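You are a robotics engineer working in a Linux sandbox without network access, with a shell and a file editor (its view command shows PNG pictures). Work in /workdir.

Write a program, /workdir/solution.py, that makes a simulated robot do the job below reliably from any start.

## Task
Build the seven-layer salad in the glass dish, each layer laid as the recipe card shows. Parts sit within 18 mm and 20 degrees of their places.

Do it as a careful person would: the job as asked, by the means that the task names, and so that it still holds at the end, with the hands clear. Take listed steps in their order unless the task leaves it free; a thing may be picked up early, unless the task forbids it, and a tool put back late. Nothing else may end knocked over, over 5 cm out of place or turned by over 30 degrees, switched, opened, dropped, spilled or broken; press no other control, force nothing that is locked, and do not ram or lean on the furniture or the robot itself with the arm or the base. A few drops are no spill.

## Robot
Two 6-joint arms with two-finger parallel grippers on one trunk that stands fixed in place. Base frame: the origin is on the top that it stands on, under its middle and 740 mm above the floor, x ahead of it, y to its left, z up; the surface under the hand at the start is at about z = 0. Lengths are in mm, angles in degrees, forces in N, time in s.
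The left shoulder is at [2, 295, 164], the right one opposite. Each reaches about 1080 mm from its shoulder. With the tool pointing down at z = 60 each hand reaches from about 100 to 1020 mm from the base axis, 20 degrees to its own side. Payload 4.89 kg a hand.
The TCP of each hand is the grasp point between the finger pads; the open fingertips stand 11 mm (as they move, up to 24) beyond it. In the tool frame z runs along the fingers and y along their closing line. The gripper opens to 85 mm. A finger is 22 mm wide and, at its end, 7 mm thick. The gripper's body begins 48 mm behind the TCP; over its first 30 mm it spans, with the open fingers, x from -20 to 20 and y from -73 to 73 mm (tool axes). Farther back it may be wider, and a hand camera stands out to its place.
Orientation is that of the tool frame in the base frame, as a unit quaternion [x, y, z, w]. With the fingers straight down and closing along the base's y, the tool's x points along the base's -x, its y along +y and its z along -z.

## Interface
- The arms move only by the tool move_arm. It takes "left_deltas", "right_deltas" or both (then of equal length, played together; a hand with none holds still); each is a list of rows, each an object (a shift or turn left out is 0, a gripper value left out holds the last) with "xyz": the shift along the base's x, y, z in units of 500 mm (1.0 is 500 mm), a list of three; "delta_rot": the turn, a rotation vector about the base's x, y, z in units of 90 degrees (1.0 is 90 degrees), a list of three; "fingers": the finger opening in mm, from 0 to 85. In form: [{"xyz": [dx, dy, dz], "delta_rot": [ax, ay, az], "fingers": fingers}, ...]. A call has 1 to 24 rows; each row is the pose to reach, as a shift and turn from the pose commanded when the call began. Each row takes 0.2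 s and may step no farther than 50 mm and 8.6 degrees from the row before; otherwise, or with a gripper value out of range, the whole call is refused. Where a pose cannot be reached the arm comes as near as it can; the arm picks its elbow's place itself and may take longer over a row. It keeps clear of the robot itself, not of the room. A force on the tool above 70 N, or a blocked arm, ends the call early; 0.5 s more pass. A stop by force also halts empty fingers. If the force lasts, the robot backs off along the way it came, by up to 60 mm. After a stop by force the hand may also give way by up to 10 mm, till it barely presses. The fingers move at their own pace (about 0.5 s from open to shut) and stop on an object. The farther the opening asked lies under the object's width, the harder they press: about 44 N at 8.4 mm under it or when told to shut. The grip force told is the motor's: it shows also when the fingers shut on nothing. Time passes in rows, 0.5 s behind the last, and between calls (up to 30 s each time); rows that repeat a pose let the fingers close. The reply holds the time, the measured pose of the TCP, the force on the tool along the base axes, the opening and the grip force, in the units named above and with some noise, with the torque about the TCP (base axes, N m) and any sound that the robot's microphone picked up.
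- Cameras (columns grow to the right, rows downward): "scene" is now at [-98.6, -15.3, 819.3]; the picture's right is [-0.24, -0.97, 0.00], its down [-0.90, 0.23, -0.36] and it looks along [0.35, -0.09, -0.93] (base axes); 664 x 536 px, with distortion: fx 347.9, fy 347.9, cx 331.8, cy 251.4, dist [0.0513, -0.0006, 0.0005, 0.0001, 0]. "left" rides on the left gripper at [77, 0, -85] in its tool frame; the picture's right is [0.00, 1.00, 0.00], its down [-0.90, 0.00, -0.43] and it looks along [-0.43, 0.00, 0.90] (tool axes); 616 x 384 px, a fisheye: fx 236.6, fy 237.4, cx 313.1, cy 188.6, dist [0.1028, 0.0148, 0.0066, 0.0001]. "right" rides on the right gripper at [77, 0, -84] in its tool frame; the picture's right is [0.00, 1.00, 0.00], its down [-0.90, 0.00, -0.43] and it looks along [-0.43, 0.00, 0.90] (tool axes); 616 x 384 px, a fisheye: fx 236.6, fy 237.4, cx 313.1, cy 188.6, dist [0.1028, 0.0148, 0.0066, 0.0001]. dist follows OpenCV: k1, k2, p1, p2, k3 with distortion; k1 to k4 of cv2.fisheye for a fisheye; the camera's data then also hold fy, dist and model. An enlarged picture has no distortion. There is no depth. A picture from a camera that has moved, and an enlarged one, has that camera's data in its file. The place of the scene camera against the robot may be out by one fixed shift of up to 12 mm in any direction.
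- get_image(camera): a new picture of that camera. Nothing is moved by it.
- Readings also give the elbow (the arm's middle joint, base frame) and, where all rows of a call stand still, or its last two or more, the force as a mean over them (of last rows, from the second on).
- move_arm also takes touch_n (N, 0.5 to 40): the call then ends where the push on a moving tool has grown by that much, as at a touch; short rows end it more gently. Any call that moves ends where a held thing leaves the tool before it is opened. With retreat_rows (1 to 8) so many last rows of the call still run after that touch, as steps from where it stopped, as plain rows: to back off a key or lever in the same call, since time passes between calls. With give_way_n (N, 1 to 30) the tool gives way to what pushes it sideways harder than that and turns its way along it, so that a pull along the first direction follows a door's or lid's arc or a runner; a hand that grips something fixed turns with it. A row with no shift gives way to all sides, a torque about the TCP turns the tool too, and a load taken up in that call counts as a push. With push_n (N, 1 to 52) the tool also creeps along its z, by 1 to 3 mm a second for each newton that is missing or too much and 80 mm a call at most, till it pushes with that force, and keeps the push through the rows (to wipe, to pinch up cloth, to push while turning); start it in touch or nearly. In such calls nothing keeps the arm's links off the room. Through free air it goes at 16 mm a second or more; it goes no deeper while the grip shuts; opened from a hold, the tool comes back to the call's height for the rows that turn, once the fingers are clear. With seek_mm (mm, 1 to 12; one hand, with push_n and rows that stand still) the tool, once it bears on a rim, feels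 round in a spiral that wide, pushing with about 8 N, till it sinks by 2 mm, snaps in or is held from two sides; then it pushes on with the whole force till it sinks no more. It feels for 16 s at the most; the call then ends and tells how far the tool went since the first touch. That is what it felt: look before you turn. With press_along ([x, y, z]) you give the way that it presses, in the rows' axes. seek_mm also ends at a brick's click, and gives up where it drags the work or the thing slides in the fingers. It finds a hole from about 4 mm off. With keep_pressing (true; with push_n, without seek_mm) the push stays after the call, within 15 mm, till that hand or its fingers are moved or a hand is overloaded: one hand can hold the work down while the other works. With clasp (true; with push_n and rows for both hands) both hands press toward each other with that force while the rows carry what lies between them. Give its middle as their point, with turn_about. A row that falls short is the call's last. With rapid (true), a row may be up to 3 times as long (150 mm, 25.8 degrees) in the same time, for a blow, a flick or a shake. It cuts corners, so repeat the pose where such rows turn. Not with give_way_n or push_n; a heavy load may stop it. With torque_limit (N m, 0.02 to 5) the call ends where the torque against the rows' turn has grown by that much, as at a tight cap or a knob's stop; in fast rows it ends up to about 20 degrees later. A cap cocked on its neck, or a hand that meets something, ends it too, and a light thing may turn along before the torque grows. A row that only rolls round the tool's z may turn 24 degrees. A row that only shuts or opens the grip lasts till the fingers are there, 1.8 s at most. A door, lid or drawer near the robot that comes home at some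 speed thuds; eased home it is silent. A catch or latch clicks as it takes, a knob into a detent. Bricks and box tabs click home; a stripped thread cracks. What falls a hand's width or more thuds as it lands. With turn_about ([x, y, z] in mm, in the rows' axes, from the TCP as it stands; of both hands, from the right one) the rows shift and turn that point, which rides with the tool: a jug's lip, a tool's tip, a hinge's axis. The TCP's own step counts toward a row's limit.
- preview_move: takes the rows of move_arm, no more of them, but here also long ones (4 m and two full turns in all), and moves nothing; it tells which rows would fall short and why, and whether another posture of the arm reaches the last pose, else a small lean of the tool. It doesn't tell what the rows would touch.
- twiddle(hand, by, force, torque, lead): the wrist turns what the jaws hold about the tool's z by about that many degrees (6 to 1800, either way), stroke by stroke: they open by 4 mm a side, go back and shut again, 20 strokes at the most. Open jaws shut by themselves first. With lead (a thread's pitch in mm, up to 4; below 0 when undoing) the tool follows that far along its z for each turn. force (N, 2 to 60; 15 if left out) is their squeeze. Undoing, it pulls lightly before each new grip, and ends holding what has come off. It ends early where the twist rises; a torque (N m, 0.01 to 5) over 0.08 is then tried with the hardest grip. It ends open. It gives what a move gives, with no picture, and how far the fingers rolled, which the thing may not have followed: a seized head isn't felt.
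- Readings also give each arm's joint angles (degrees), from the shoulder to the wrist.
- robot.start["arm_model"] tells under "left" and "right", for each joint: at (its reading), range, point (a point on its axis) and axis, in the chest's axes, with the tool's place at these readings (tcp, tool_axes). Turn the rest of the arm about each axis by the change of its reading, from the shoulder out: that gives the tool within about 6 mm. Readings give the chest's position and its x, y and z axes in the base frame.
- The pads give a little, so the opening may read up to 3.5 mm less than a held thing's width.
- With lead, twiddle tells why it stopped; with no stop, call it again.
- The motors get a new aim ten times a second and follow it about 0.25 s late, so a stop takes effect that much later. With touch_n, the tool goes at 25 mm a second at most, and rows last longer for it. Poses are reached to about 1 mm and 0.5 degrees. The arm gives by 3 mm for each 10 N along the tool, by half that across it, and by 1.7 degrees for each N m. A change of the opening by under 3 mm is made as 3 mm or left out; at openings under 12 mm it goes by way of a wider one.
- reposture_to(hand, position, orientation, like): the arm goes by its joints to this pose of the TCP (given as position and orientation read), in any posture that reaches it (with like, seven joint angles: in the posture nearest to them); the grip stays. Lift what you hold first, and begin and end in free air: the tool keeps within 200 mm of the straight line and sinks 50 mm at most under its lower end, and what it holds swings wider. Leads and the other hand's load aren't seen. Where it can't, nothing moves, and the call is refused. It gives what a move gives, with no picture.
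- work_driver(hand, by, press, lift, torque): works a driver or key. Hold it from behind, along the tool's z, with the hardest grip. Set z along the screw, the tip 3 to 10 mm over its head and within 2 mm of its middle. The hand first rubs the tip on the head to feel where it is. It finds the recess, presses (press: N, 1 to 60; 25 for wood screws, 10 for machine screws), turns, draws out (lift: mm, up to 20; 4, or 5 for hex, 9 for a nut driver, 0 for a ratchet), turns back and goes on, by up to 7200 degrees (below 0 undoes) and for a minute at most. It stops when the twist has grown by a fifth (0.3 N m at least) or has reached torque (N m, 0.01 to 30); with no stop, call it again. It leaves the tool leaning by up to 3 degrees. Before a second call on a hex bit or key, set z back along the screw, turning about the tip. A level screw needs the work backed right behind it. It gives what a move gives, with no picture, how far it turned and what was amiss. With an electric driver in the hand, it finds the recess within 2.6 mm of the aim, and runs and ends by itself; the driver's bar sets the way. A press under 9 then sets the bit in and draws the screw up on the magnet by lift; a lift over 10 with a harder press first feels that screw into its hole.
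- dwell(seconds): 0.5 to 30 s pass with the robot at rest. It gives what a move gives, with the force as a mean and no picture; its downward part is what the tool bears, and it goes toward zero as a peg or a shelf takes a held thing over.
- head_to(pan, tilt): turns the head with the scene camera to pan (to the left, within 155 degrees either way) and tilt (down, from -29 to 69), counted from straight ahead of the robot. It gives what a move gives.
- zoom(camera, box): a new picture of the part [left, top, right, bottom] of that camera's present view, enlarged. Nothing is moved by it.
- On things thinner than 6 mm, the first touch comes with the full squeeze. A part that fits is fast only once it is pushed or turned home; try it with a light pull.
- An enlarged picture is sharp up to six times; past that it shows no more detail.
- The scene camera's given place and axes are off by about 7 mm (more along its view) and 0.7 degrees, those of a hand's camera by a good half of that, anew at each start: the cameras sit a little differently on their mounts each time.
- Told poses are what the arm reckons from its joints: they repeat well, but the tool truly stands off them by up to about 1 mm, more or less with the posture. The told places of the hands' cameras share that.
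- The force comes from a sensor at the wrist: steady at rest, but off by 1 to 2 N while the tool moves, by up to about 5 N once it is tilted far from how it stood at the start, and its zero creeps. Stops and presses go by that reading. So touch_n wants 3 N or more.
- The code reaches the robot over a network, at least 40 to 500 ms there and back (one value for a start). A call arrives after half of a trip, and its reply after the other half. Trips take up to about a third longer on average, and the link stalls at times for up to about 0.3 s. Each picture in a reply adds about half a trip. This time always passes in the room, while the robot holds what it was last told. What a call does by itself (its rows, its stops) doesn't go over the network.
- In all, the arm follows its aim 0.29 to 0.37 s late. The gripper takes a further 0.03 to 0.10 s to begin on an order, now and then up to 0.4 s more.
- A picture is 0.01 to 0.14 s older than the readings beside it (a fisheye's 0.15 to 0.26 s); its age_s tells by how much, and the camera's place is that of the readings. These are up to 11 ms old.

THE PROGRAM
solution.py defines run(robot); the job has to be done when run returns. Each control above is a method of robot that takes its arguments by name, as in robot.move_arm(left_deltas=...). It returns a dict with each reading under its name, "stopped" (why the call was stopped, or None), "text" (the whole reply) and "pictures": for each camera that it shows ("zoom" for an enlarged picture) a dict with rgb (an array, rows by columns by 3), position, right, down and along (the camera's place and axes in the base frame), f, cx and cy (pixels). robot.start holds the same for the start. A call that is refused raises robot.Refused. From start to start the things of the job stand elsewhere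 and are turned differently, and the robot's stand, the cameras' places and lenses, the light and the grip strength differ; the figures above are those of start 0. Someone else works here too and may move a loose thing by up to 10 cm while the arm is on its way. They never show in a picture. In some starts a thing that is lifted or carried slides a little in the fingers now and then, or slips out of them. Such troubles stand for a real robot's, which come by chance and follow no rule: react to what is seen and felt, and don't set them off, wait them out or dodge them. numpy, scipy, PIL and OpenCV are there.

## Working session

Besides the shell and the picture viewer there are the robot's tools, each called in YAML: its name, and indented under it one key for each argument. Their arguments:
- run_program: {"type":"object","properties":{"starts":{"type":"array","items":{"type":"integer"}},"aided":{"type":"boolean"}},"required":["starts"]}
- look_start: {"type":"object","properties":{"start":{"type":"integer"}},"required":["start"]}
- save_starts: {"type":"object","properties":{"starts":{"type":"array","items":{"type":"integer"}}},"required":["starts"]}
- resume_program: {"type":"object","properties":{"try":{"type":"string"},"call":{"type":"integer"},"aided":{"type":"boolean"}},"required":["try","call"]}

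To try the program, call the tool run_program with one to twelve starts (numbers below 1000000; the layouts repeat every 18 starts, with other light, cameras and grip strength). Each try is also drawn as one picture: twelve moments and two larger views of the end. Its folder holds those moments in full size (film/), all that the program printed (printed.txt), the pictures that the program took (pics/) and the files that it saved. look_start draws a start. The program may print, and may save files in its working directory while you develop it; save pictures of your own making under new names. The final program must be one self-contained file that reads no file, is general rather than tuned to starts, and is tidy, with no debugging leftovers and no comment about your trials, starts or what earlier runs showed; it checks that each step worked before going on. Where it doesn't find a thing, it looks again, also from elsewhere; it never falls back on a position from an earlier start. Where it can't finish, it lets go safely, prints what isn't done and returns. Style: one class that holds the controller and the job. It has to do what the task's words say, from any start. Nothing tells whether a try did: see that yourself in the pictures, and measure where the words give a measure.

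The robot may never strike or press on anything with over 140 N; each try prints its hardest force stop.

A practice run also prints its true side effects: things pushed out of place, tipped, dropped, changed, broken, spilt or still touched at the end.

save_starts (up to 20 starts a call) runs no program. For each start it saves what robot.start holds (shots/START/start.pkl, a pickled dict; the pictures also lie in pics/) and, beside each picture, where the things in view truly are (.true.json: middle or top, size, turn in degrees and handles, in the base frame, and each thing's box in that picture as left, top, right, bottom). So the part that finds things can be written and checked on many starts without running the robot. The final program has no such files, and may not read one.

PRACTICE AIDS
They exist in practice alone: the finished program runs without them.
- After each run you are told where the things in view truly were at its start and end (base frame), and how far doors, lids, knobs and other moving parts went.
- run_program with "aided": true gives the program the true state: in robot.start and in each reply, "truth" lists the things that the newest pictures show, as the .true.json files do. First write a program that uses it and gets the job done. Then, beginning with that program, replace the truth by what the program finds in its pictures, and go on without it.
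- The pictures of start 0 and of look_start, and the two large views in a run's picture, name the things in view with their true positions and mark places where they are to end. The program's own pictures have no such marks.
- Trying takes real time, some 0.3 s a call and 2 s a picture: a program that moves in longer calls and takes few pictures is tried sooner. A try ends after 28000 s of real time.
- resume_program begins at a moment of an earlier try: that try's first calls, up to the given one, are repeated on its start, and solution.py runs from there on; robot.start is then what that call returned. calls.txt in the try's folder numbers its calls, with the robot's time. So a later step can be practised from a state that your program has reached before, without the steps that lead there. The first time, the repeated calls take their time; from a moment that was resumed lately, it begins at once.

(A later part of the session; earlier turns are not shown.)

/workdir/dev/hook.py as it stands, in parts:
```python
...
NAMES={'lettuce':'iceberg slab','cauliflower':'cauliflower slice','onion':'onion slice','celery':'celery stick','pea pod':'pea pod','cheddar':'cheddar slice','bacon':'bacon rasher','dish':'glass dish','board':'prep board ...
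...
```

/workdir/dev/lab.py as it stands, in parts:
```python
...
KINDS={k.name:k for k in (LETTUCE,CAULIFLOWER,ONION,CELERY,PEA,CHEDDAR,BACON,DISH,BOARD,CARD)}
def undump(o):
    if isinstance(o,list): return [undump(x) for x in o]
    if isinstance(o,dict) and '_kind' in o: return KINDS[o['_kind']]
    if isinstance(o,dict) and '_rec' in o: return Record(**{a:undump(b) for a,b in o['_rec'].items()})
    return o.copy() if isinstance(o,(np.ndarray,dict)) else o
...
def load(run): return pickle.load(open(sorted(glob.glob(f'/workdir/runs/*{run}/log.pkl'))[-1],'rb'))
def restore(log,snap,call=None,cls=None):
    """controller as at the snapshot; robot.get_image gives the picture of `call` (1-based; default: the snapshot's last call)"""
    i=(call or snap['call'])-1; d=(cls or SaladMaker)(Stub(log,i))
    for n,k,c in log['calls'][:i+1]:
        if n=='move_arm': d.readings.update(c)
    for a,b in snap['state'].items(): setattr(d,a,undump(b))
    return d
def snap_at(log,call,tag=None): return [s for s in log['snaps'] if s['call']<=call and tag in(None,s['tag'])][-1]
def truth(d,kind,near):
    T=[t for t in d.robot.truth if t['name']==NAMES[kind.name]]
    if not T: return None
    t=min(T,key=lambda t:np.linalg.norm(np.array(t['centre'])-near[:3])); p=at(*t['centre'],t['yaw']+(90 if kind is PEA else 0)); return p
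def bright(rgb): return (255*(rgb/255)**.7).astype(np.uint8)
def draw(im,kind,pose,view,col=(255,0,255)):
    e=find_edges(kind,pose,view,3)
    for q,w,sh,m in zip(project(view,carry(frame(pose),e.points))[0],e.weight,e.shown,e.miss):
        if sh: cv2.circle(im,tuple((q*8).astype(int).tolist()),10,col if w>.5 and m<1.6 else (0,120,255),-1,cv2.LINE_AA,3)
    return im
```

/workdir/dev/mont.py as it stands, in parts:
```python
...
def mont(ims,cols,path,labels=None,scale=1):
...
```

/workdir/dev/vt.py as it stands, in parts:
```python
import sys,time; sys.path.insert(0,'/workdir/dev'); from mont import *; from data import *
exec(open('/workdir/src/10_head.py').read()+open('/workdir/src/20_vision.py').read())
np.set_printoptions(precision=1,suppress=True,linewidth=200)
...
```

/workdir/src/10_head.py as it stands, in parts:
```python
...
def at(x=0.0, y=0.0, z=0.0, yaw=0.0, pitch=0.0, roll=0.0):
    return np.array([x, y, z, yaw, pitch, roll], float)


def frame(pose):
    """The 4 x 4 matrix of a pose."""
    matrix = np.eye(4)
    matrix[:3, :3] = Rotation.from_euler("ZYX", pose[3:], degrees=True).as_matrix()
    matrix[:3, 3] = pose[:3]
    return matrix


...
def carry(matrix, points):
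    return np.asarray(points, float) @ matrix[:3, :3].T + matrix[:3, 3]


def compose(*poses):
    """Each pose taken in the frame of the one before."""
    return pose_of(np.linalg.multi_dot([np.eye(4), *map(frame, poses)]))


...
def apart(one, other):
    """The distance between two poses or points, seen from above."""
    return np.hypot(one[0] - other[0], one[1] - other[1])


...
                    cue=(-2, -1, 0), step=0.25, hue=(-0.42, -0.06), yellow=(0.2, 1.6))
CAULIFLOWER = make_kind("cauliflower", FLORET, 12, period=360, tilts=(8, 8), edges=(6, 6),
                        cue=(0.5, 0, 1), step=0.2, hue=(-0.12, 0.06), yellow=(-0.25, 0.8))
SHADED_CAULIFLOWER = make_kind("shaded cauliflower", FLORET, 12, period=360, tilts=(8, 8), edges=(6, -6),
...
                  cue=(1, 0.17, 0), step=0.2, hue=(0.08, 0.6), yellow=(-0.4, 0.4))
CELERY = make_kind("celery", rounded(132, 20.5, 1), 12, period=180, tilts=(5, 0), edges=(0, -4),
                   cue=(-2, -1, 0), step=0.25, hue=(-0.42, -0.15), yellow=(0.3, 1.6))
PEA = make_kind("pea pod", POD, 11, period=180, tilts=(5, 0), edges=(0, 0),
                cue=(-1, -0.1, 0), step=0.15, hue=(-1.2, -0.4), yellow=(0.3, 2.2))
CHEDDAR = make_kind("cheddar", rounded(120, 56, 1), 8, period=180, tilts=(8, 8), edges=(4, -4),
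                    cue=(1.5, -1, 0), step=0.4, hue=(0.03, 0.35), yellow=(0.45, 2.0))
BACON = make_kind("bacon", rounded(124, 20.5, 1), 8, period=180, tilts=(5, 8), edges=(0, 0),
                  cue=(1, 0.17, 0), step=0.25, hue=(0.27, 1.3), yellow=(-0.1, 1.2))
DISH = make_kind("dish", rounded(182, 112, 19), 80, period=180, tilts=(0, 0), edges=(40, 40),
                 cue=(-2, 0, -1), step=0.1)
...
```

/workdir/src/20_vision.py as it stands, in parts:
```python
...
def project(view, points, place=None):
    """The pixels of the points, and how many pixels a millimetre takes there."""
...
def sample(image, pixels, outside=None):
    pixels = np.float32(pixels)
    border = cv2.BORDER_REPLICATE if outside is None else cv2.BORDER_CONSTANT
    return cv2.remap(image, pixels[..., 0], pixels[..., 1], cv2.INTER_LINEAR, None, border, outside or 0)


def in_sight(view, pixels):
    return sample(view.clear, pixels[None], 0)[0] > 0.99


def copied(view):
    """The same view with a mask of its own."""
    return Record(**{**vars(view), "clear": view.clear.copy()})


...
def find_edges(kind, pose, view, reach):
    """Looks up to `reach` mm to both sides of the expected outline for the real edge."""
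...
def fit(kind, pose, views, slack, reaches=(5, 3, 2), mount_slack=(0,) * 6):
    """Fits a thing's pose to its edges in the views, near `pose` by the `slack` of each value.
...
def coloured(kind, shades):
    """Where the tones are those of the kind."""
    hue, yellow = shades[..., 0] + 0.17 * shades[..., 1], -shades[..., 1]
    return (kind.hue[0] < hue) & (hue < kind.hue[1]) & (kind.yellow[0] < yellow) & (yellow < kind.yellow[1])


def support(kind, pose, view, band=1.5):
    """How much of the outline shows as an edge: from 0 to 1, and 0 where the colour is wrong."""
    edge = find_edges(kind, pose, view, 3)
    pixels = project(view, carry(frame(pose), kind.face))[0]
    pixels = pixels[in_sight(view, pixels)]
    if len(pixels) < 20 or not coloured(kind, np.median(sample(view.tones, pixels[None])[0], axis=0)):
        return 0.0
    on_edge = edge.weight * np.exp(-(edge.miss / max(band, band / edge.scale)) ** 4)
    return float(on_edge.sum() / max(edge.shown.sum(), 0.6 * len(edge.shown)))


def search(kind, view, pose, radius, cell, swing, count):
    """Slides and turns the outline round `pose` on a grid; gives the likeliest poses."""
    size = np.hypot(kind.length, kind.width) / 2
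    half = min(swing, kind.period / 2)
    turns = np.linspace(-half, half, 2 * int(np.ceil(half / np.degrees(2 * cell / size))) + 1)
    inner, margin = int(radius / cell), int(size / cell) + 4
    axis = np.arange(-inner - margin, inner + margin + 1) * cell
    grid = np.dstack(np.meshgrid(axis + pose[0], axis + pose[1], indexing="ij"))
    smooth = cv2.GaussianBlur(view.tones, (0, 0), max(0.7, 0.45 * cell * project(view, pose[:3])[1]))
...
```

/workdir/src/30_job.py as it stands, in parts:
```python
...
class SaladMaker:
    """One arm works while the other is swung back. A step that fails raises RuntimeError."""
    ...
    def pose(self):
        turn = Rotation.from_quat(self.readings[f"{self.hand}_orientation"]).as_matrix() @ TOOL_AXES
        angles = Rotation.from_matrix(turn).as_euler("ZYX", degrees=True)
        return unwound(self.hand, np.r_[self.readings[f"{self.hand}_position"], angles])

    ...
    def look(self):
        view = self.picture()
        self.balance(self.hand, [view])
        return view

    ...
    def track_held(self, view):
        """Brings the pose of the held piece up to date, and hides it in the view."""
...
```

```bash
cd /workdir; cat > dev/ev.sh <<'EOF'
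#!/bin/bash
# events of runs
for d in "$@"; do echo "--- $d"; grep "SETBACK\|MOVED\|SLIDE\|STRAY\|not in place\|SWEEP\|sound\|Traceback" /workdir/runs/*$d/trace.txt | sed 's/RuntimeError//; s/\.0\([],]\)/\1/g; s/  */ /g' | cut -c1-170; done
EOF
chmod +x dev/ev.sh; dev/ev.sh 013_start1013 013_start1011 013_start1014; sed -n '/== onion/,$p' runs/013_start1009/trace.txt | grep -v "  held\|  dish" | cut -c1-160 | head -24
```

```text
--- 013_start1013
 54 74 STRAY at [291.9 -62. 16. 14.8 0. 0. ] ERR [-0.1 -0. 0. ] yaw 0.8 tilt 0/0
 269 324 SETBACK ('the celery does not go down into the dish')
 293 364 SLIDE celery stick [ -1.1 0.6 -21.1] -> [ 3.1 1.7 -117.2] tilt 0 w 9.4 tcp [350.4 119.4 135.2]
 295 365 SETBACK ('the celery slipped out')
 439 511 SETBACK ('the pea pod slipped out')
--- 013_start1011
--- 013_start1014
 237 272 SETBACK ('the celery slipped out')
 114   176 == onion left [273.6 -44.5  13.5   0.    4.9  -0.3]
 120   182   inspect True at [264.4 -47.4  16.5   0.    0.   -0. ] ERR [ 0.4 -0.4 -0.5] yaw 0.0 tilt 0/0
 121   182   plan [264.4 -47.4  33.9   0.    0.    0. ] hold [  0.    0.  -17.4   0.    0.    0. ] open 77 0.3s
 126   193   fingers 47.8-> 53.6 15.5 [-0.6, 0.8, 3.2] z 34.1
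 139   211   fingers 61.8-> 62.3 0.0 [0.1, -0.3, 1.1] z 60.9
 144   216   not in place [-35.3  -0.4   0.1]  ERR [-0.1 -0.1  6.3] yaw 0.0 tilt 14/0
 144   216   STRAY at [198.9 141.9  49.3 -29.1  14.5   0. ] ERR [-0.1 -0.1  6.3] yaw 0.0 tilt 14/0
 159   241 calib right [-3.1  0.8 -0.8  0.1  0.2 -0.1] shift [-2.4  9. ] white [ 14.7 -29.5   0. ] at [230.7 125.4  40.  -29.6   0.    0. ] ERR [0.7 0.4 0. ] ya
 159   241 == onion right [198.9 141.9  49.3 -29.1  14.5   0. ]
 162   245   inspect False at [198.9 141.9  49.3 -29.1  14.5   0. ] ERR [-0.1 -0.1  6.3] yaw 0.0 tilt 14/0
 162   245   SETBACK RuntimeError('the onion is not where it was seen')
 162   245 == onion right [ 404.1 -121.1   13.5    0.    -4.1   -1.8]
 168   251   inspect True at [ 395.4 -123.4   16.5    0.     0.    -0. ] ERR [ 0.4  0.6 -0.5] yaw 0.0 tilt 0/0
 169   251   plan [ 395.4 -123.4   33.9  180.     0.     0. ] hold [ -0.   -0.  -17.4   0.    0.    0. ] open 77 0.2s
 174   262   fingers 47.8-> 52.0 14.6 [-1.0, -0.3, 3.7] z 34.7
 186   278     move: stopped in row 5 (right hand): the force on the tool changed by as much as was asked; the commanded pose now lies on the row's line, as far
 187   279   fingers 61.8-> 62.3 0.0 [-1.0, -0.5, 0.1] z 68.9
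 192   284   not in place [-34.8   0.4 179.7]  ERR [ 1.  -0.8  6.6] yaw 0.0 tilt 11/0
 192   284   STRAY at [200.  143.2  57.6 150.1   0.3 -10.9] ERR [ 1.  -0.8  6.6] yaw 0.0 tilt 11/0
 196   297 == onion left [200.  143.2  57.6 150.1   0.3 -10.9]
 202   302   inspect True at [198.5 143.   50.5 150.1   5.6  -0.3] ERR [-0.5  1.   8.5] yaw 0.0 tilt 6/0
 202   302   laid [-36.   -0.5 179.7]  ERR [-0.5  1.   8.5] yaw 0.0 tilt 6/0
 211   308 survey dish89 card96 boar88 boar87 cele95 cele95 pea 84 pea 82 pea 81 ched100 baco85 baco61
 211   308 SWEEP onion
```

```bash
cd /workdir/dev && sed -n '/== celery/,/== pea/p' ../runs/013_start1013/trace.txt | cut -c1-130 | head -24; python3 - <<'EOF'
from lab import *
ims=[];L=[]
for run,calls in (('013_start1009',(144,162)),('013_start1013',(54,)),):
    log=load(run)
    for call in calls:
        d=restore(log,snap_at(log,call),call); d.look(); ims.append(bright(d.robot.rgb)); L.append(call)
log=load('013_start1013')
for call in [i+1 for i,(n,k,c) in enumerate(log['calls']) if n=='get_image' and 240<i<262][:3]:
    d=restore(log,snap_at(log,call),call); v=d.look(); ims.append(draw(bright(d.robot.rgb).copy(),DISH,d.dish.pose,v)); L.append(call)
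mont(ims,3,'/workdir/tmp/a.png',L)
EOF
```

```text
 199   250 == celery left [266.9 232.4  18.   75.1   0.   -0. ]
 205   255   inspect True at [265.9 233.   18.   74.5   0.   -0. ] ERR [-0.1  4.   0. ] yaw -0.5 tilt 0/0
 206   255   plan [265.9 233.   39.4  74.5   0.    0. ] hold [  0.   -0.  -21.4   0.    0.    0. ] open 40 0.1s
 211   264   fingers 11.5-> 19.2 17.2 [-0.7, -1.0, -0.6] z 39.1
 214   267   held [ -3.5   0.8 -21.4   0.   -3.4   0. ] sup 0.78 w 19.2 f 17.1  ERR [-0.2  0.9  0.2] yaw -0.5 tilt 3/1
 218   270   held [ -3.5   0.8 -21.4   0.   -3.4   0. ] sup 0.82 w 19.2 f 17.1  ERR [0.1 0.9 0.2] yaw -0.4 tilt 0/4
 218   270   dish True sup 0.90 at [292.1 -59.9  40.   14.6   0.    0. ] ERR [0.1 1.1 0. ] yaw -0.4 tilt 0/0
 222   275   held [ -3.5   0.8 -21.4   0.   -3.4   0. ] sup 0.86 w 19.2 f 17.2  ERR [0.3 0.7 0.1] yaw -0.3 tilt 0/4
 224   278   fingers 25.5-> 25.2 0.1 [-0.4, -0.4, -0.8] z 75.6
 229   283   dish True sup 0.90 at [291.6 -59.9  40.   14.6   0.    0. ] ERR [-0.4  1.1  0. ] yaw -0.4 tilt 0/0
 229   283   laid [ -0.9 -17.4  -1.2]  ERR [-0.9  1.   0. ] yaw -0.6 tilt 0/0
 229   283 == celery left [351.4 118.8  18.   86.    0.   -0. ]
 235   288   inspect True at [350.1 119.1  18.   85.2   0.   -0. ] ERR [-0.9  1.1  0. ] yaw -0.8 tilt 0/0
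 236   288   plan [350.1 119.1  39.4  85.2   0.    0. ] hold [  0.    0.  -21.4   0.    0.    0. ] open 40 0.2s
 241   296   fingers 11.5-> 18.9 16.7 [-0.4, 0.4, 2.4] z 40.0
 244   298   held [  0.    0.  -21.4   0.    0.    0. ] sup 0.73 w 18.9 f 17.0  ERR [-0.6  0.8  1. ] yaw -0.8 tilt 0/0
 248   302   held [ 15.   -0.6 -21.4   0.    5.4   0. ] sup 0.81 w 18.9 f 17.4  ERR [15.2  3.5  1.3] yaw -0.3 tilt 5/1
 248   302   dish True sup 0.90 at [291.3 -60.   40.   14.7   0.    0. ] ERR [-0.7  1.   0. ] yaw -0.3 tilt 0/0
 252   306   held [  0.4   0.2 -21.4   0.   -3.    0. ] sup 0.87 w 18.9 f 17.1  ERR [0.4 0.3 0.6] yaw -0.2 tilt 9/6
 256   310   held [ 17.3  -0.7 -21.4   0.    7.1   0. ] sup 0.77 w 18.9 f 16.6  ERR [17.8  4.5  0.1] yaw -0.2 tilt 10/3
 256   310   dish True sup 0.91 at [291.7 -60.3  40.   14.6   0.    0. ] ERR [-0.3  0.7  0. ] yaw -0.4 tilt 0/0
 260   314   held [  7.4   0.1 -21.6   0.    0.4   0. ] sup 0.80 w 18.5 f 16.5  ERR [7.9 2.6 1.1] yaw -0.1 tilt 6/7
 264   318   held [ 18.7  -1.2 -21.6   0.    7.6   0. ] sup 0.83 w 18.5 f 16.8  ERR [19.5  3.7  1.4] yaw 0.3 tilt 7/1
 264   318   dish True sup 0.89 at [291.7 -60.3  40.   14.7   0.    0. ] ERR [-0.3  0.7  0. ] yaw -0.3 tilt 0/0
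```

View /workdir/tmp/a.png

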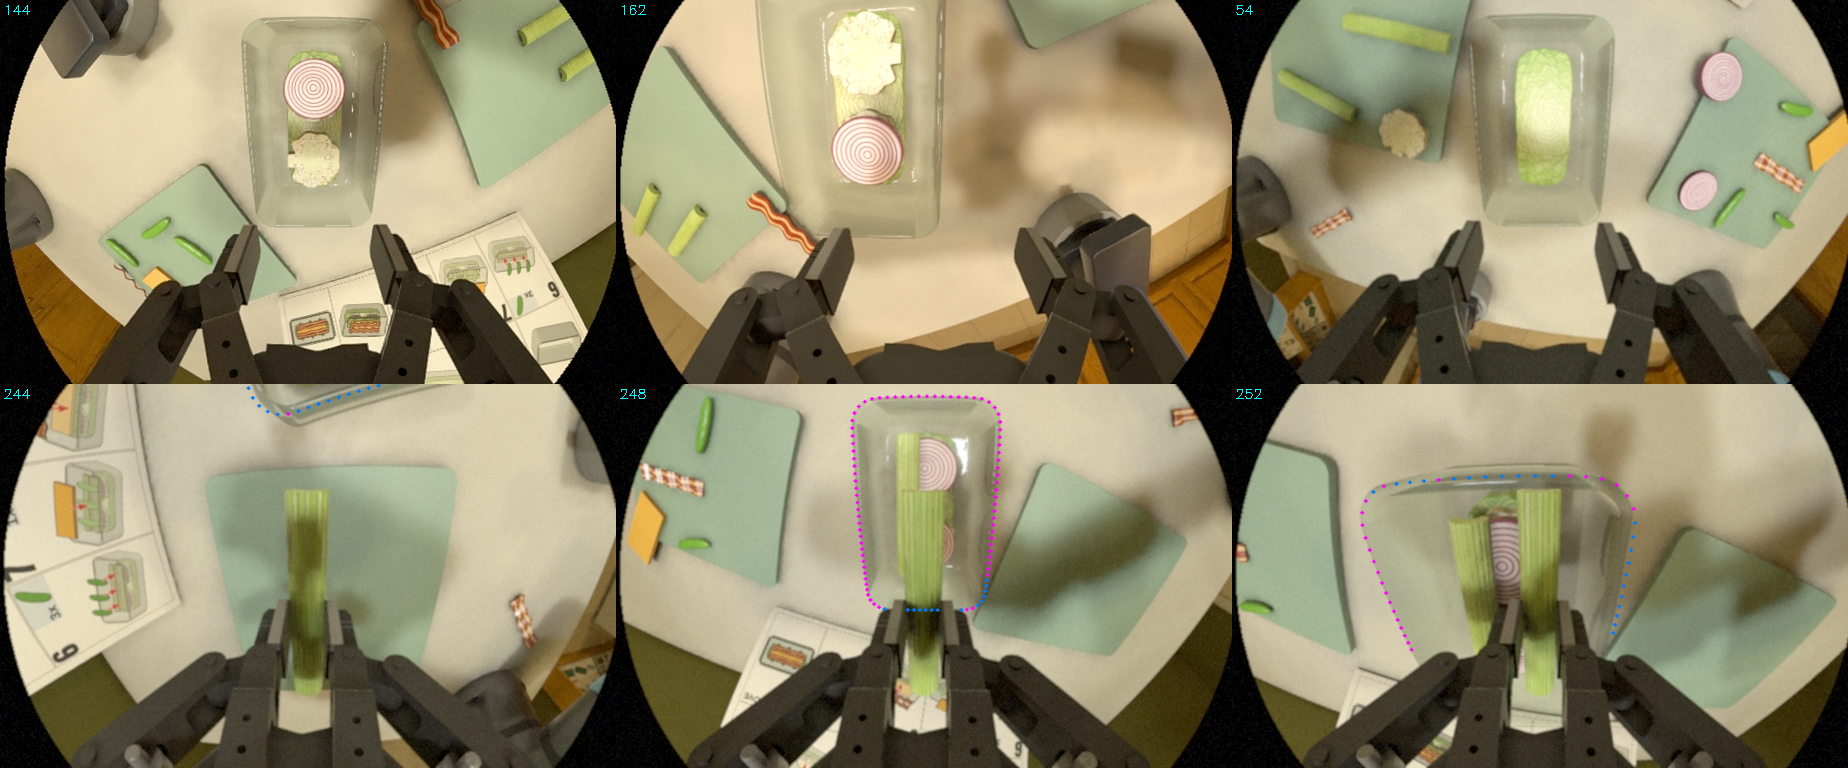

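```bash
cd /workdir/dev && cat > collect.py <<'EOF'
# gathers (kind, true pose, view) samples of flat, unheld, uncovered pieces, and held samples
from lab import *
BY={v:k for k,v in NAMES.items()}
HT={'lettuce':20,'cauliflower':12,'onion':9,'celery':12,'pea pod':11,'cheddar':8,'bacon':8}
def samples(run,held=False):
    log=load(run); seen=set()
    for i,(n,k,c) in enumerate(log['calls']):
        if n!='get_image' or k['camera']=='scene' or not c.get('truth'): continue
        later=[s for s in log['snaps'] if s['call']>=i+1]; 
        if not later or i+1<log['snaps'][0]['call']: continue
        sn=later[0] if later[0]['call']==i+1 else snap_at(log,i+1)
        if sn['state']['hand']!=k['camera'] or k['camera'] not in sn['state']['mounts']: continue
        if bool(sn['state']['held'])!=held or (held and (sn['tag']!='held' or sn['call']!=i+1)): continue
        d=restore(log,sn,i+1); yield i+1,d,d.look(),c['truth'],log
def tpose(t):
    k=KINDS[BY[t['name']]]; return k,at(*t['centre'],t['yaw']+(90 if k is PEA else 0))
EOF
cat > e_colour.py <<'EOF'
from collect import *
R={}
for run in sys.argv[1:]:
  for call,d,v,T,log in samples(run):
    for t in T:
        if BY[t['name']] not in HT or t['tilt']>3: continue
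        k,p=tpose(t)
        if apart(p,d.pose())>110: continue
        if any(o['centre'][2]>p[2]+5 and BY[o['name']] in HT and apart(o['centre'],p)<(50 if k is not LETTUCE else 70) for o in T): continue
        px=project(v,carry(frame(p),k.face))[0]; ok=in_sight(v,px)
        if ok.mean()<.8: continue
        s=sample(v.tones,px[ok][None])[0]; hue=s[:,0]+.17*s[:,1]; m=np.median(s,axis=0)
        q=fit(k,p,[v],at(2,2,0,2*(k.period>0)),(3,2)); e=find_edges(k,q,v,3); sup=(e.weight*np.exp(-(e.miss/max(1.5,1.5/e.scale))**4)).sum()/max(e.shown.sum(),58)
        R.setdefault(k.name,[]).append((m[0]+.17*m[1],-m[1],np.exp(m[2]),np.percentile(hue,75),sup,float(run[-4:]),call,p[2]))
np.set_printoptions(precision=2)
for n,r in R.items():
    r=np.array(r); k=KINDS[n]; print(n,len(r),'hue',np.percentile(r[:,0],[0,3,50,97,100]),k.hue,'yel',np.percentile(r[:,1],[0,3,50,97,100]),k.yellow,'sup',np.percentile(r[:,4],[0,3,10,50]))
    bad=r[(r[:,0]<k.hue[0])|(r[:,0]>k.hue[1])|(r[:,1]<k.yellow[0])|(r[:,1]>k.yellow[1])|(r[:,4]<.4)]
    for b in bad[:5]: print('     ',b)
    print('     bad',len(bad))
EOF
python3 e_colour.py 011_start1009 011_start1010 011_start1012 011_start1015 013_start1009 013_start1011 013_start1013 013_start1014
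```

```text
cauliflower 119 hue [-0.14 -0.06 -0.03  0.03  0.04] (-0.12, 0.06) yel [-0.04  0.04  0.11  0.38  0.45] (-0.25, 0.8) sup [0.6  0.69 0.8  0.95]
      [  -0.14    0.05  255.48   -0.1     0.96 1009.    127.     32.  ]
      [  -0.14   -0.04  260.38   -0.13    0.89 1009.    162.     32.  ]
     bad 2
celery 115 hue [-0.29 -0.28 -0.25 -0.2  -0.18] (-0.42, -0.15) yel [0.49 0.51 0.6  0.94 1.  ] (0.3, 1.6) sup [0.69 0.74 0.81 0.91]
     bad 0
lettuce 29 hue [-0.13 -0.13 -0.11 -0.08 -0.08] (-0.42, -0.06) yel [0.17 0.17 0.31 0.53 0.53] (0.2, 1.6) sup [0.45 0.56 0.74 0.87]
      [  -0.13    0.17  223.18   -0.11    0.82 1010.     54.     16.  ]
      [  -0.12    0.18  227.26   -0.1     0.81 1012.     80.     16.  ]
      [  -0.11    0.18  241.97   -0.1     0.71 1013.     54.     16.  ]
     bad 3
onion 101 hue [0.07 0.1  0.17 0.25 0.27] (0.08, 0.6) yel [-0.21 -0.2  -0.15  0.07  0.09] (-0.4, 0.4) sup [0.76 0.78 0.87 0.95]
      [   0.07   -0.15  219.      0.11    0.93 1009.    144.     43.  ]
     bad 1
pea pod 173 hue [-0.71 -0.69 -0.59 -0.5  -0.44] (-1.2, -0.4) yel [0.65 0.68 0.91 1.4  1.56] (0.3, 2.2) sup [0.55 0.69 0.77 0.83]
     bad 0
cheddar 160 hue [0.05 0.12 0.19 0.23 0.23] (0.03, 0.35) yel [0.48 0.48 0.7  1.54 1.58] (0.45, 2.0) sup [0.62 0.64 0.65 0.97]
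     bad 0
bacon 83 hue [0.26 0.27 0.35 0.52 0.57] (0.27, 1.3) yel [0.17 0.27 0.33 0.61 0.8 ] (-0.1, 1.2) sup [0.61 0.64 0.7  0.82]
      [   0.26    0.17   85.97    0.42    0.73 1011.    120.     16.  ]
      [   0.26    0.33  113.57    0.51    0.81 1014.    285.     16.  ]
     bad 2
```

```bash
cd /workdir && python3 - <<'EOF'
h=open('src/10_head.py').read()
for a,b in (("hue=(-0.42, -0.06), yellow=(0.2, 1.6)","hue=(-0.42, -0.03), yellow=(0.1, 1.6)"),
 ("hue=(-0.12, 0.06), yellow=(-0.25, 0.8)","hue=(-0.2, 0.08), yellow=(-0.3, 0.8)"),
 ("hue=(0.08, 0.6), yellow=(-0.4, 0.4)","hue=(0.03, 0.6), yellow=(-0.45, 0.28)"),
 ("hue=(-0.42, -0.15), yellow=(0.3, 1.6)","hue=(-0.42, -0.12), yellow=(0.28, 1.6)"),
 ("hue=(-1.2, -0.4), yellow=(0.3, 2.2)","hue=(-1.2, -0.37), yellow=(0.3, 2.4)"),
 ("hue=(0.03, 0.35), yellow=(0.45, 2.0)","hue=(-0.03, 0.35), yellow=(0.3, 2.4)"),
 ("hue=(0.27, 1.3), yellow=(-0.1, 1.2)","hue=(0.24, 1.3), yellow=(-0.1, 1.3)")):
    assert a in h; h=h.replace(a,b)
open('src/10_head.py','w').write(h)
v=open('src/20_vision.py').read()
a=v[v.index("def support("):v.index("def search(")]
b='''def shows_colour(kind, pose, view):
    """Whether a thing's face has its colour there; the brightest part may be washed out and is left out."""
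    pixels = project(view, carry(frame(pose), kind.face))[0]
    shades = sample(view.tones, pixels[None])[0][in_sight(view, pixels)]
    return len(shades) >= 20 and coloured(kind, np.median(shades[shades[:, 2] <= np.percentile(shades[:, 2], 65)], axis=0))


def support(kind, pose, view, band=1.5, part=slice(None)):
    """How much of the outline, or of a part of it, shows as an edge: from 0 to 1, and 0 where the colour is wrong."""
    if not shows_colour(kind, pose, view):
        return 0.0
    edge = find_edges(kind, pose, view, 3)
    on_edge, shown = (edge.weight * np.exp(-(edge.miss / max(band, band / edge.scale)) ** 4))[part], edge.shown[part]
    return float(on_edge.sum() / max(shown.sum(), 0.6 * len(shown)))


'''
open('src/20_vision.py','w').write(v.replace(a,b))
EOF
cd dev; cat > e_held.py <<'EOF'
from collect import *
def load_held(runs):
    S=[]
    for run in runs:
        for call,d,v,T,log in samples(run,True):
            k=d.held.kind; pl=snap_at(log,call,'plan')
            first=[s for s in log['snaps'] if s['tag']=='held' and s['call']>pl['call']][0]
            nominal=undump(first['state']['held']).pose; t=truth(d,k,compose(d.pose(),nominal))
            if t is None: continue
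            tp=nominal.copy(); tp[:3]=carry(np.linalg.inv(frame(d.pose())),t[:3]); S.append((run[-4:],call,d,v,tp))
    return S
if __name__=='__main__':
    S=load_held(sys.argv[1:]); R={}
    for run,call,d,v,tp in S:
        row=[]
        for sh in (0,8,-8,18,-18):
            d.held.pose=tp+at(x=sh+.7,y=.4); SaladMaker.track_held(d,copied(v)); row.append(d.held.pose[0]-tp[0])
        R.setdefault(d.held.kind.name,[]).append(row)
        if abs(row[0])>4.5: print('  false',run,call,d.held.kind.name,f'z{d.pose()[2]:.0f}',np.array(row))
    for n,r in R.items(): r=np.abs(r); print(n,len(r),'share >4.5:',((r>4.5).mean(0)*100).round(),'median',np.median(r,axis=0))
EOF
time python3 e_held.py 011_start1010 011_start1015 013_start1011 013_start1013 013_start1014
```

```text
  false 1013 248 celery z185 [18.5 17.9 19.9 18.7 18.3]
  false 1013 264 celery z185 [19.6 25.  19.4 21.4  1.3]
  false 1013 314 celery z184 [17.6 17.  -7.3 18.7  2.5]
lettuce 15 share >4.5: [0. 7. 7. 7. 7.] median [0.7 0.3 0.3 0.3 0.3]
cauliflower 30 share >4.5: [ 0. 17. 17. 17. 17.] median [0.7 1.7 1.6 1.6 1.6]
onion 30 share >4.5: [ 0. 10. 10. 10. 10.] median [0.7 2.  2.2 2.  2. ]
celery 40 share >4.5: [ 8. 28.  8. 20. 15.] median [0.7 1.4 1.2 1.3 1.3]
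pea pod 45 share >4.5: [ 0. 29. 36. 36. 31.] median [0.7 2.2 2.1 2.2 2.2]
cheddar 9 share >4.5: [ 0. 22. 22. 11. 11.] median [0.7 1.9 1.8 1.6 1.6]
bacon 18 share >4.5: [ 0.  6.  0. 11. 11.] median [0.7 1.4 1.4 1.6 1.6]
real	2m42.468s
user	2m36.864s
sys	0m1.184s
```

```bash
cd /workdir && ls && wc -l src/* && cat src/10_head.py
```

```text
dev
pics
runs
shots
solution.py
src
start0
tmp
  281 src/10_head.py
  221 src/20_vision.py
  587 src/30_job.py
 1089 total
"""Builds the seven-layer salad in the glass dish, as the recipe card shows it.

A pose is (x, y, z, yaw, pitch, roll) in mm and degrees. A piece's x axis is its
long way. A hand's frame has z against the fingers, y along their closing line
and the camera on its -x side, so that a pose with no turn points straight down.
"""
from functools import cache
from itertools import product
from types import SimpleNamespace as Record

import cv2
import numpy as np
from scipy.optimize import least_squares
from scipy.spatial import ConvexHull
from scipy.spatial.transform import Rotation


# ------------------------------------------------------------------ geometry

def at(x=0.0, y=0.0, z=0.0, yaw=0.0, pitch=0.0, roll=0.0):
    return np.array([x, y, z, yaw, pitch, roll], float)


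def frame(pose):
    """The 4 x 4 matrix of a pose."""
    matrix = np.eye(4)
    matrix[:3, :3] = Rotation.from_euler("ZYX", pose[3:], degrees=True).as_matrix()
    matrix[:3, 3] = pose[:3]
    return matrix


def pose_of(matrix):
    return np.r_[matrix[:3, 3], Rotation.from_matrix(matrix[:3, :3]).as_euler("ZYX", degrees=True)]


def carry(matrix, points):
    return np.asarray(points, float) @ matrix[:3, :3].T + matrix[:3, 3]


def compose(*poses):
    """Each pose taken in the frame of the one before."""
    return pose_of(np.linalg.multi_dot([np.eye(4), *map(frame, poses)]))


def inverse(pose):
    return pose_of(np.linalg.inv(frame(pose)))


def wrap(angle, period=360):
    return (angle + period / 2) % period - period / 2


def tilt_of(pose):
    return np.degrees(np.arccos(np.clip(frame(pose)[2, 2], -1, 1)))


def apart(one, other):
    """The distance between two poses or points, seen from above."""
    return np.hypot(one[0] - other[0], one[1] - other[1])


def path_through(way, step, turn):
    """Poses from the first of `way` through the others, at most `step` mm and `turn` degrees apart."""
    path = []
    for start, end in zip(way, way[1:]):
        yaw, pitch, roll = np.abs(end - start)[3:]
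        count = np.ceil(max(np.linalg.norm((end - start)[:3]) / step, np.hypot(yaw + roll, pitch) / turn) - 0.02)
        path += list(np.linspace(start, end, int(count) + 1)[1:])
    return path or [way[-1]]


def round_about(corners, marks):
    """The points at the shares `marks` of the way round a polygon."""
    ring = np.vstack([corners, corners[:1]]).astype(float)
    run = np.r_[0, np.cumsum(np.linalg.norm(np.diff(ring, axis=0), axis=1))]
    return np.c_[tuple(np.interp(marks * run[-1], run, column) for column in ring.T)]


def rounded(length, width, radius):
    """The corner points of a rectangle with rounded corners."""
    turns = np.radians([quarter * 90 + step * 15 for quarter in range(4) for step in range(7)])
    corners = np.repeat([[1, 1], [-1, 1], [-1, -1], [1, -1]], 7, axis=0)
    return corners * [length / 2 - radius, width / 2 - radius] + radius * np.c_[np.cos(turns), np.sin(turns)]


def mirrored(quarter):
    """A whole outline from its first quarter."""
    half = np.vstack([quarter, np.array(quarter)[::-1] * [-1, 1]])
    return np.vstack([half, -half])


# ------------------------------------------------------- things and the recipe

def make_kind(name, corners, height, period, tilts, edges, cue, step, hue=(-9, 9), yellow=(-9, 9)):
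    """Describes a kind of thing.

    corners: its outline from above, anticlockwise. period: the turn after which it looks the
    same (0 if round). tilts: how far its pitch and roll are likely to vary. edges: the heights
    over its middle of the edge that a camera sees on its far and on its near side. cue: the mix
    of redness, blueness and brightness that is higher on it than beside it, by `step` at a clear
    edge. hue, yellow: the ranges of its colour, against that of the table.
    """
    before, outline, after = (round_about(corners, (np.arange(96) + share) / 96) for share in (0.25, 0.5, 0.75))
    normals = (after - before)[:, ::-1] * [1, -1] / np.linalg.norm(after - before, axis=1, keepdims=True)
    length, width = np.ptp(corners, axis=0)
    radius = ((length + width) / 2 - np.abs(corners).sum(axis=1).max()) / (2 - np.sqrt(2))
    face = np.vstack([np.c_[outline * share, np.full(96, edges[0])] for share in (0.25, 0.5, 0.75)])
    return Record(name=name, outline=outline, normals=normals, face=face, length=length, width=width, height=height,
                  radius=min(radius, width / 2), period=period, slack=at(20, 20, 10, 20 if period else 0, *tilts),
                  edges=edges, cue=np.float32(cue), step=step, hue=hue, yellow=yellow)


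FLORET = [(30, -4), (29.8, 1.5), (27, 6), (27, 12.5), (23, 18), (17.5, 21), (12, 25.3), (5, 27.4), (-2, 26),
          (-12.5, 25.8), (-17.8, 21.3), (-19.5, 18), (-27.5, 12.5), (-29, 6), (-28.2, 1), (-30, -4),
          (-29.3, -9.5), (-23, -15), (-21.3, -20.8), (-17.5, -23), (-7.8, -19.3), (-7, -27), (6.4, -27.2),
          (7.2, -19.3), (17, -22.7), (22.5, -20), (25, -12.5)]
SLAB = mirrored([(72.2, 0), (70.3, 5), (70.2, 13), (64.5, 21.5), (60, 24.8), (51, 27), (33, 28.6), (0, 28)])
POD = mirrored([(35, 0), (33, 3), (28, 5.6), (18, 7.1), (0, 7.5)])

LETTUCE = make_kind("lettuce", SLAB, 20, period=180, tilts=(8, 8), edges=(10, -7.5),
                    cue=(-2, -1, 0), step=0.25, hue=(-0.42, -0.03), yellow=(0.1, 1.6))
CAULIFLOWER = make_kind("cauliflower", FLORET, 12, period=360, tilts=(8, 8), edges=(6, 6),
                        cue=(0.5, 0, 1), step=0.2, hue=(-0.2, 0.08), yellow=(-0.3, 0.8))
SHADED_CAULIFLOWER = make_kind("shaded cauliflower", FLORET, 12, period=360, tilts=(8, 8), edges=(6, -6),
                               cue=(1, 0.17, 0), step=0.06)
ONION = make_kind("onion", rounded(57, 57, 28.5), 9, period=0, tilts=(8, 8), edges=(4, -0.5),
                  cue=(1, 0.17, 0), step=0.2, hue=(0.03, 0.6), yellow=(-0.45, 0.28))
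CELERY = make_kind("celery", rounded(132, 20.5, 1), 12, period=180, tilts=(5, 0), edges=(0, -4),
                   cue=(-2, -1, 0), step=0.25, hue=(-0.42, -0.12), yellow=(0.28, 1.6))
PEA = make_kind("pea pod", POD, 11, period=180, tilts=(5, 0), edges=(0, 0),
                cue=(-1, -0.1, 0), step=0.15, hue=(-1.2, -0.37), yellow=(0.3, 2.4))
CHEDDAR = make_kind("cheddar", rounded(120, 56, 1), 8, period=180, tilts=(8, 8), edges=(4, -4),
                    cue=(1.5, -1, 0), step=0.4, hue=(-0.03, 0.35), yellow=(0.3, 2.4))
BACON = make_kind("bacon", rounded(124, 20.5, 1), 8, period=180, tilts=(5, 8), edges=(0, 0),
                  cue=(1, 0.17, 0), step=0.25, hue=(0.24, 1.3), yellow=(-0.1, 1.3))
DISH = make_kind("dish", rounded(182, 112, 19), 80, period=180, tilts=(0, 0), edges=(40, 40),
                 cue=(-2, 0, -1), step=0.1)
BOARD = make_kind("board", rounded(280, 230, 12), 12, period=180, tilts=(0, 0), edges=(6, 6),
                  cue=(-1, -0.17, 0), step=0.08, hue=(-0.3, -0.1), yellow=(-0.1, 0.4))
CARD = make_kind("card", rounded(305, 420, 1), 2, period=360, tilts=(2, 0), edges=(0, 0),
                 cue=(0, 0, 1), step=0.25, hue=(-0.12, 0.08), yellow=(-0.2, 0.4))

# The layers from the bottom up, with the poses of their pieces in the dish's frame.
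RECIPE = [(LETTUCE, [at(z=-24)]),
          (CAULIFLOWER, [at(x=-36, z=-8), at(x=36, z=-8)]),
          (ONION, [at(x=-36, z=2.5), at(x=36, z=2.5)]),
          (CELERY, [at(y=-18, z=13), at(y=18, z=13)]),
          (PEA, [at(x=x, z=24.5, yaw=90) for x in (-42, 42, 0)]),
          (CHEDDAR, [at(z=34)]),
          (BACON, [at(y=-18, z=42), at(y=18, z=42)])]


def squeeze_for(kind):
    """How far under a piece's width the fingers are sent, and the least force that shows a hold."""
    return (5.7, 0.8) if kind is CHEDDAR else (9, 4)  # cheddar breaks under a firm grip


def without(things, *others):
    return [thing for thing in things if not any(thing is other for other in others)]


def shell(kind, pose, margin=0.0):
    """Points round a thing's top and bottom face, `margin` mm outside of it."""
    ring = kind.outline + margin * kind.normals
    return carry(frame(pose), np.vstack([np.c_[ring, np.full(96, side * kind.height / 2)] for side in (1, -1)]))


def distance(thing, points):
    """How far the points lie outside of a thing, or of the room under it; below 0 inside."""
    def outside(one, other):
        return np.hypot(one.clip(0), other.clip(0)) + np.maximum(one, other).clip(max=0)

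    kind, local = thing.kind, carry(np.linalg.inv(frame(thing.pose)), points)
    side = outside(*(np.abs(local[:, :2]) - [kind.length / 2, kind.width / 2] + kind.radius).T) - kind.radius
    top = local[:, 2] - kind.height / 2
    if kind is DISH:
        side -= 0.08 * top.clip(max=0)
        return np.minimum(outside(np.abs(side + 2.5) - 2.5, top), outside(side, top + 74))
    return outside(side, top) - (15 if kind is CARD else 0)


def floor_under(points, things):
    """The height of the table, or of what lies on it, under each point."""
    heights = np.zeros(len(points))
    for thing in things:
        matrix = frame(thing.pose)
        lid, normal = carry(matrix, (0, 0, -34 if thing.kind is DISH else thing.kind.height / 2)), matrix[:3, 2]
        top = lid[2] - (points[:, :2] - lid[:2]) @ normal[:2] / normal[2]
        heights = np.maximum(heights, top * (distance(thing, np.c_[points[:, :2], top - 0.5]) < 0))
    return heights


def dropped(kind, pose, things):
    """Where a piece comes to lie if it falls flat from `pose`."""
    flat = pose * (1, 1, 0, 1, 0, 0)
    return flat + at(z=np.percentile(floor_under(carry(frame(flat), kind.face), things), 70) + kind.height / 2)


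def rests(kind, pose, things):
    """The poses in which a piece can rest about there, flat or leaning on an edge."""
    own = np.vstack([kind.outline * share for share in np.linspace(0.05, 0.98, 16)])
    under = carry(frame(pose), np.c_[own, np.full(len(own), -kind.height / 2)])
    floor = np.c_[under[:, :2] - pose[:2], floor_under(under, things)]
    facets = ConvexHull(np.vstack([floor, (0, 0, -99)]), qhull_options="QJ").equations
    facets = facets[facets[:, 2] > 0.7]
    planes = -facets[:, [0, 1, 3]] / facets[:, 2:3]
    weights = [(0, 0, 1), (3, 0, 1), (-3, 0, 1), (0, 3, 1), (0, -3, 1)]  # where its weight may bear
    for slope_x, slope_y, height in np.unique(planes[(planes @ np.transpose(weights)).argmin(axis=0)].round(2), axis=0):
        x, y, z = frame(at(yaw=-pose[3]))[:3, :3] @ (-slope_x, -slope_y, 1)
        stretch = np.linalg.norm((x, y, z))
        tilts = np.degrees([np.arctan(x), -np.arcsin(y / stretch)])
        yield at(*pose[:2], height + stretch * kind.height / 2, pose[3], *tilts)


def room_round(points, things):
    """How near the points come to one of the things, 30 mm at the most."""
    low, high = points.min(axis=0) - 30, points.max(axis=0) + 30
    near = [thing for thing in things if np.linalg.norm(thing.pose[:3] - thing.pose[:3].clip(low, high))
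            < np.hypot(thing.kind.length, thing.kind.width) / 2 + thing.kind.height / 2]
    return min([30] + [distance(thing, points).min() for thing in near])


def clearance(points, things):
    """How near the points come to the table or to one of the things."""
    return min(points[:, 2].min(), room_round(points, things))


# ----------------------------------------------------------------- the robot

SIDES = {"left": 1, "right": -1}
TOOL_AXES = np.diag([-1.0, 1.0, -1.0])  # the tool's axes in the hand's frame
CAMERA = np.array([-77.0, 0.0, 85.0])  # the camera's place in the hand's frame


def finger_reach(opening):
    """How far the fingertips stand beyond the TCP: they swing down as they close."""
    return np.sqrt(57.5 ** 2 - (opening / 2 - 5.5) ** 2) - 33


@cache
def hand_parts(opening):
    """Points on the fingers' parts and the palm, then on the camera and the wrist, in the hand's frame."""
    def prism(back, front, corners, count):
        ring = np.vstack([corners, round_about(corners, np.arange(count) / count)])
        return np.vstack([np.c_[np.full(len(ring), x), ring] for x in np.linspace(back, front, 4)])

    tip = np.array([opening / 2, -finger_reach(opening)])
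    finger = [prism(-11, 11, tip + [(0, 0), (7.5, 0), (7.5, 38), (0, 38)], 14),
              prism(-14, 14, tip + [(2, 38), (7, 19), (12, 24), (13, 37), (30, 49), (30, 57), (2, 52)], 18),
              prism(-20, 20, np.array([tip + (2, 44), tip + (31, 54), (63 + opening / 14, 62 + opening / 4), (13, 82)]), 24)]
    box = np.array([(-1, 0), (1, 0), (1, 1), (-1, 1)])
    return [*finger, *(part * [1, -1, 1] for part in finger), prism(-30, 30, box * (43, 75) + (0, 57), 24),
            prism(-110, -40, box * (28, 55) + (0, 66), 20), prism(-48, 48, box * (48, 170) + (0, 130), 16)]


def hand_points(opening):
    return np.vstack(hand_parts(round(opening)))


def from_base(hand, point):
    """The way from an arm's base axis to a point, seen from above."""
    return point[:2] - [60, 420 * SIDES[hand]]


def heading(hand, pose):
    """The hand's yaw at which its last joint stands in the middle of its range."""
    x, y = from_base(hand, carry(frame(pose), (0, 0, 242)))
    return np.degrees(np.arctan2(y, x) + SIDES[hand] * np.arcsin(133 / max(np.hypot(x, y), 140)))


def unwound(hand, pose):
    """The same pose with the yaw that the last joint allows."""
    middle = heading(hand, pose)
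    return np.r_[pose[:3], middle + wrap(pose[3] - middle), pose[4:]]


def may_reach(hand, pose):
    """A rough test that spares the robot poses that are plainly out of reach."""
    wrist = carry(frame(pose), (0, 0, 242))
    out = np.linalg.norm(from_base(hand, wrist))
    return 245 < out and np.hypot(out - 110, wrist[2] - 164) < 808 and abs(wrap(pose[3] - heading(hand, pose))) < 168 and tilt_of(pose) < 55
```

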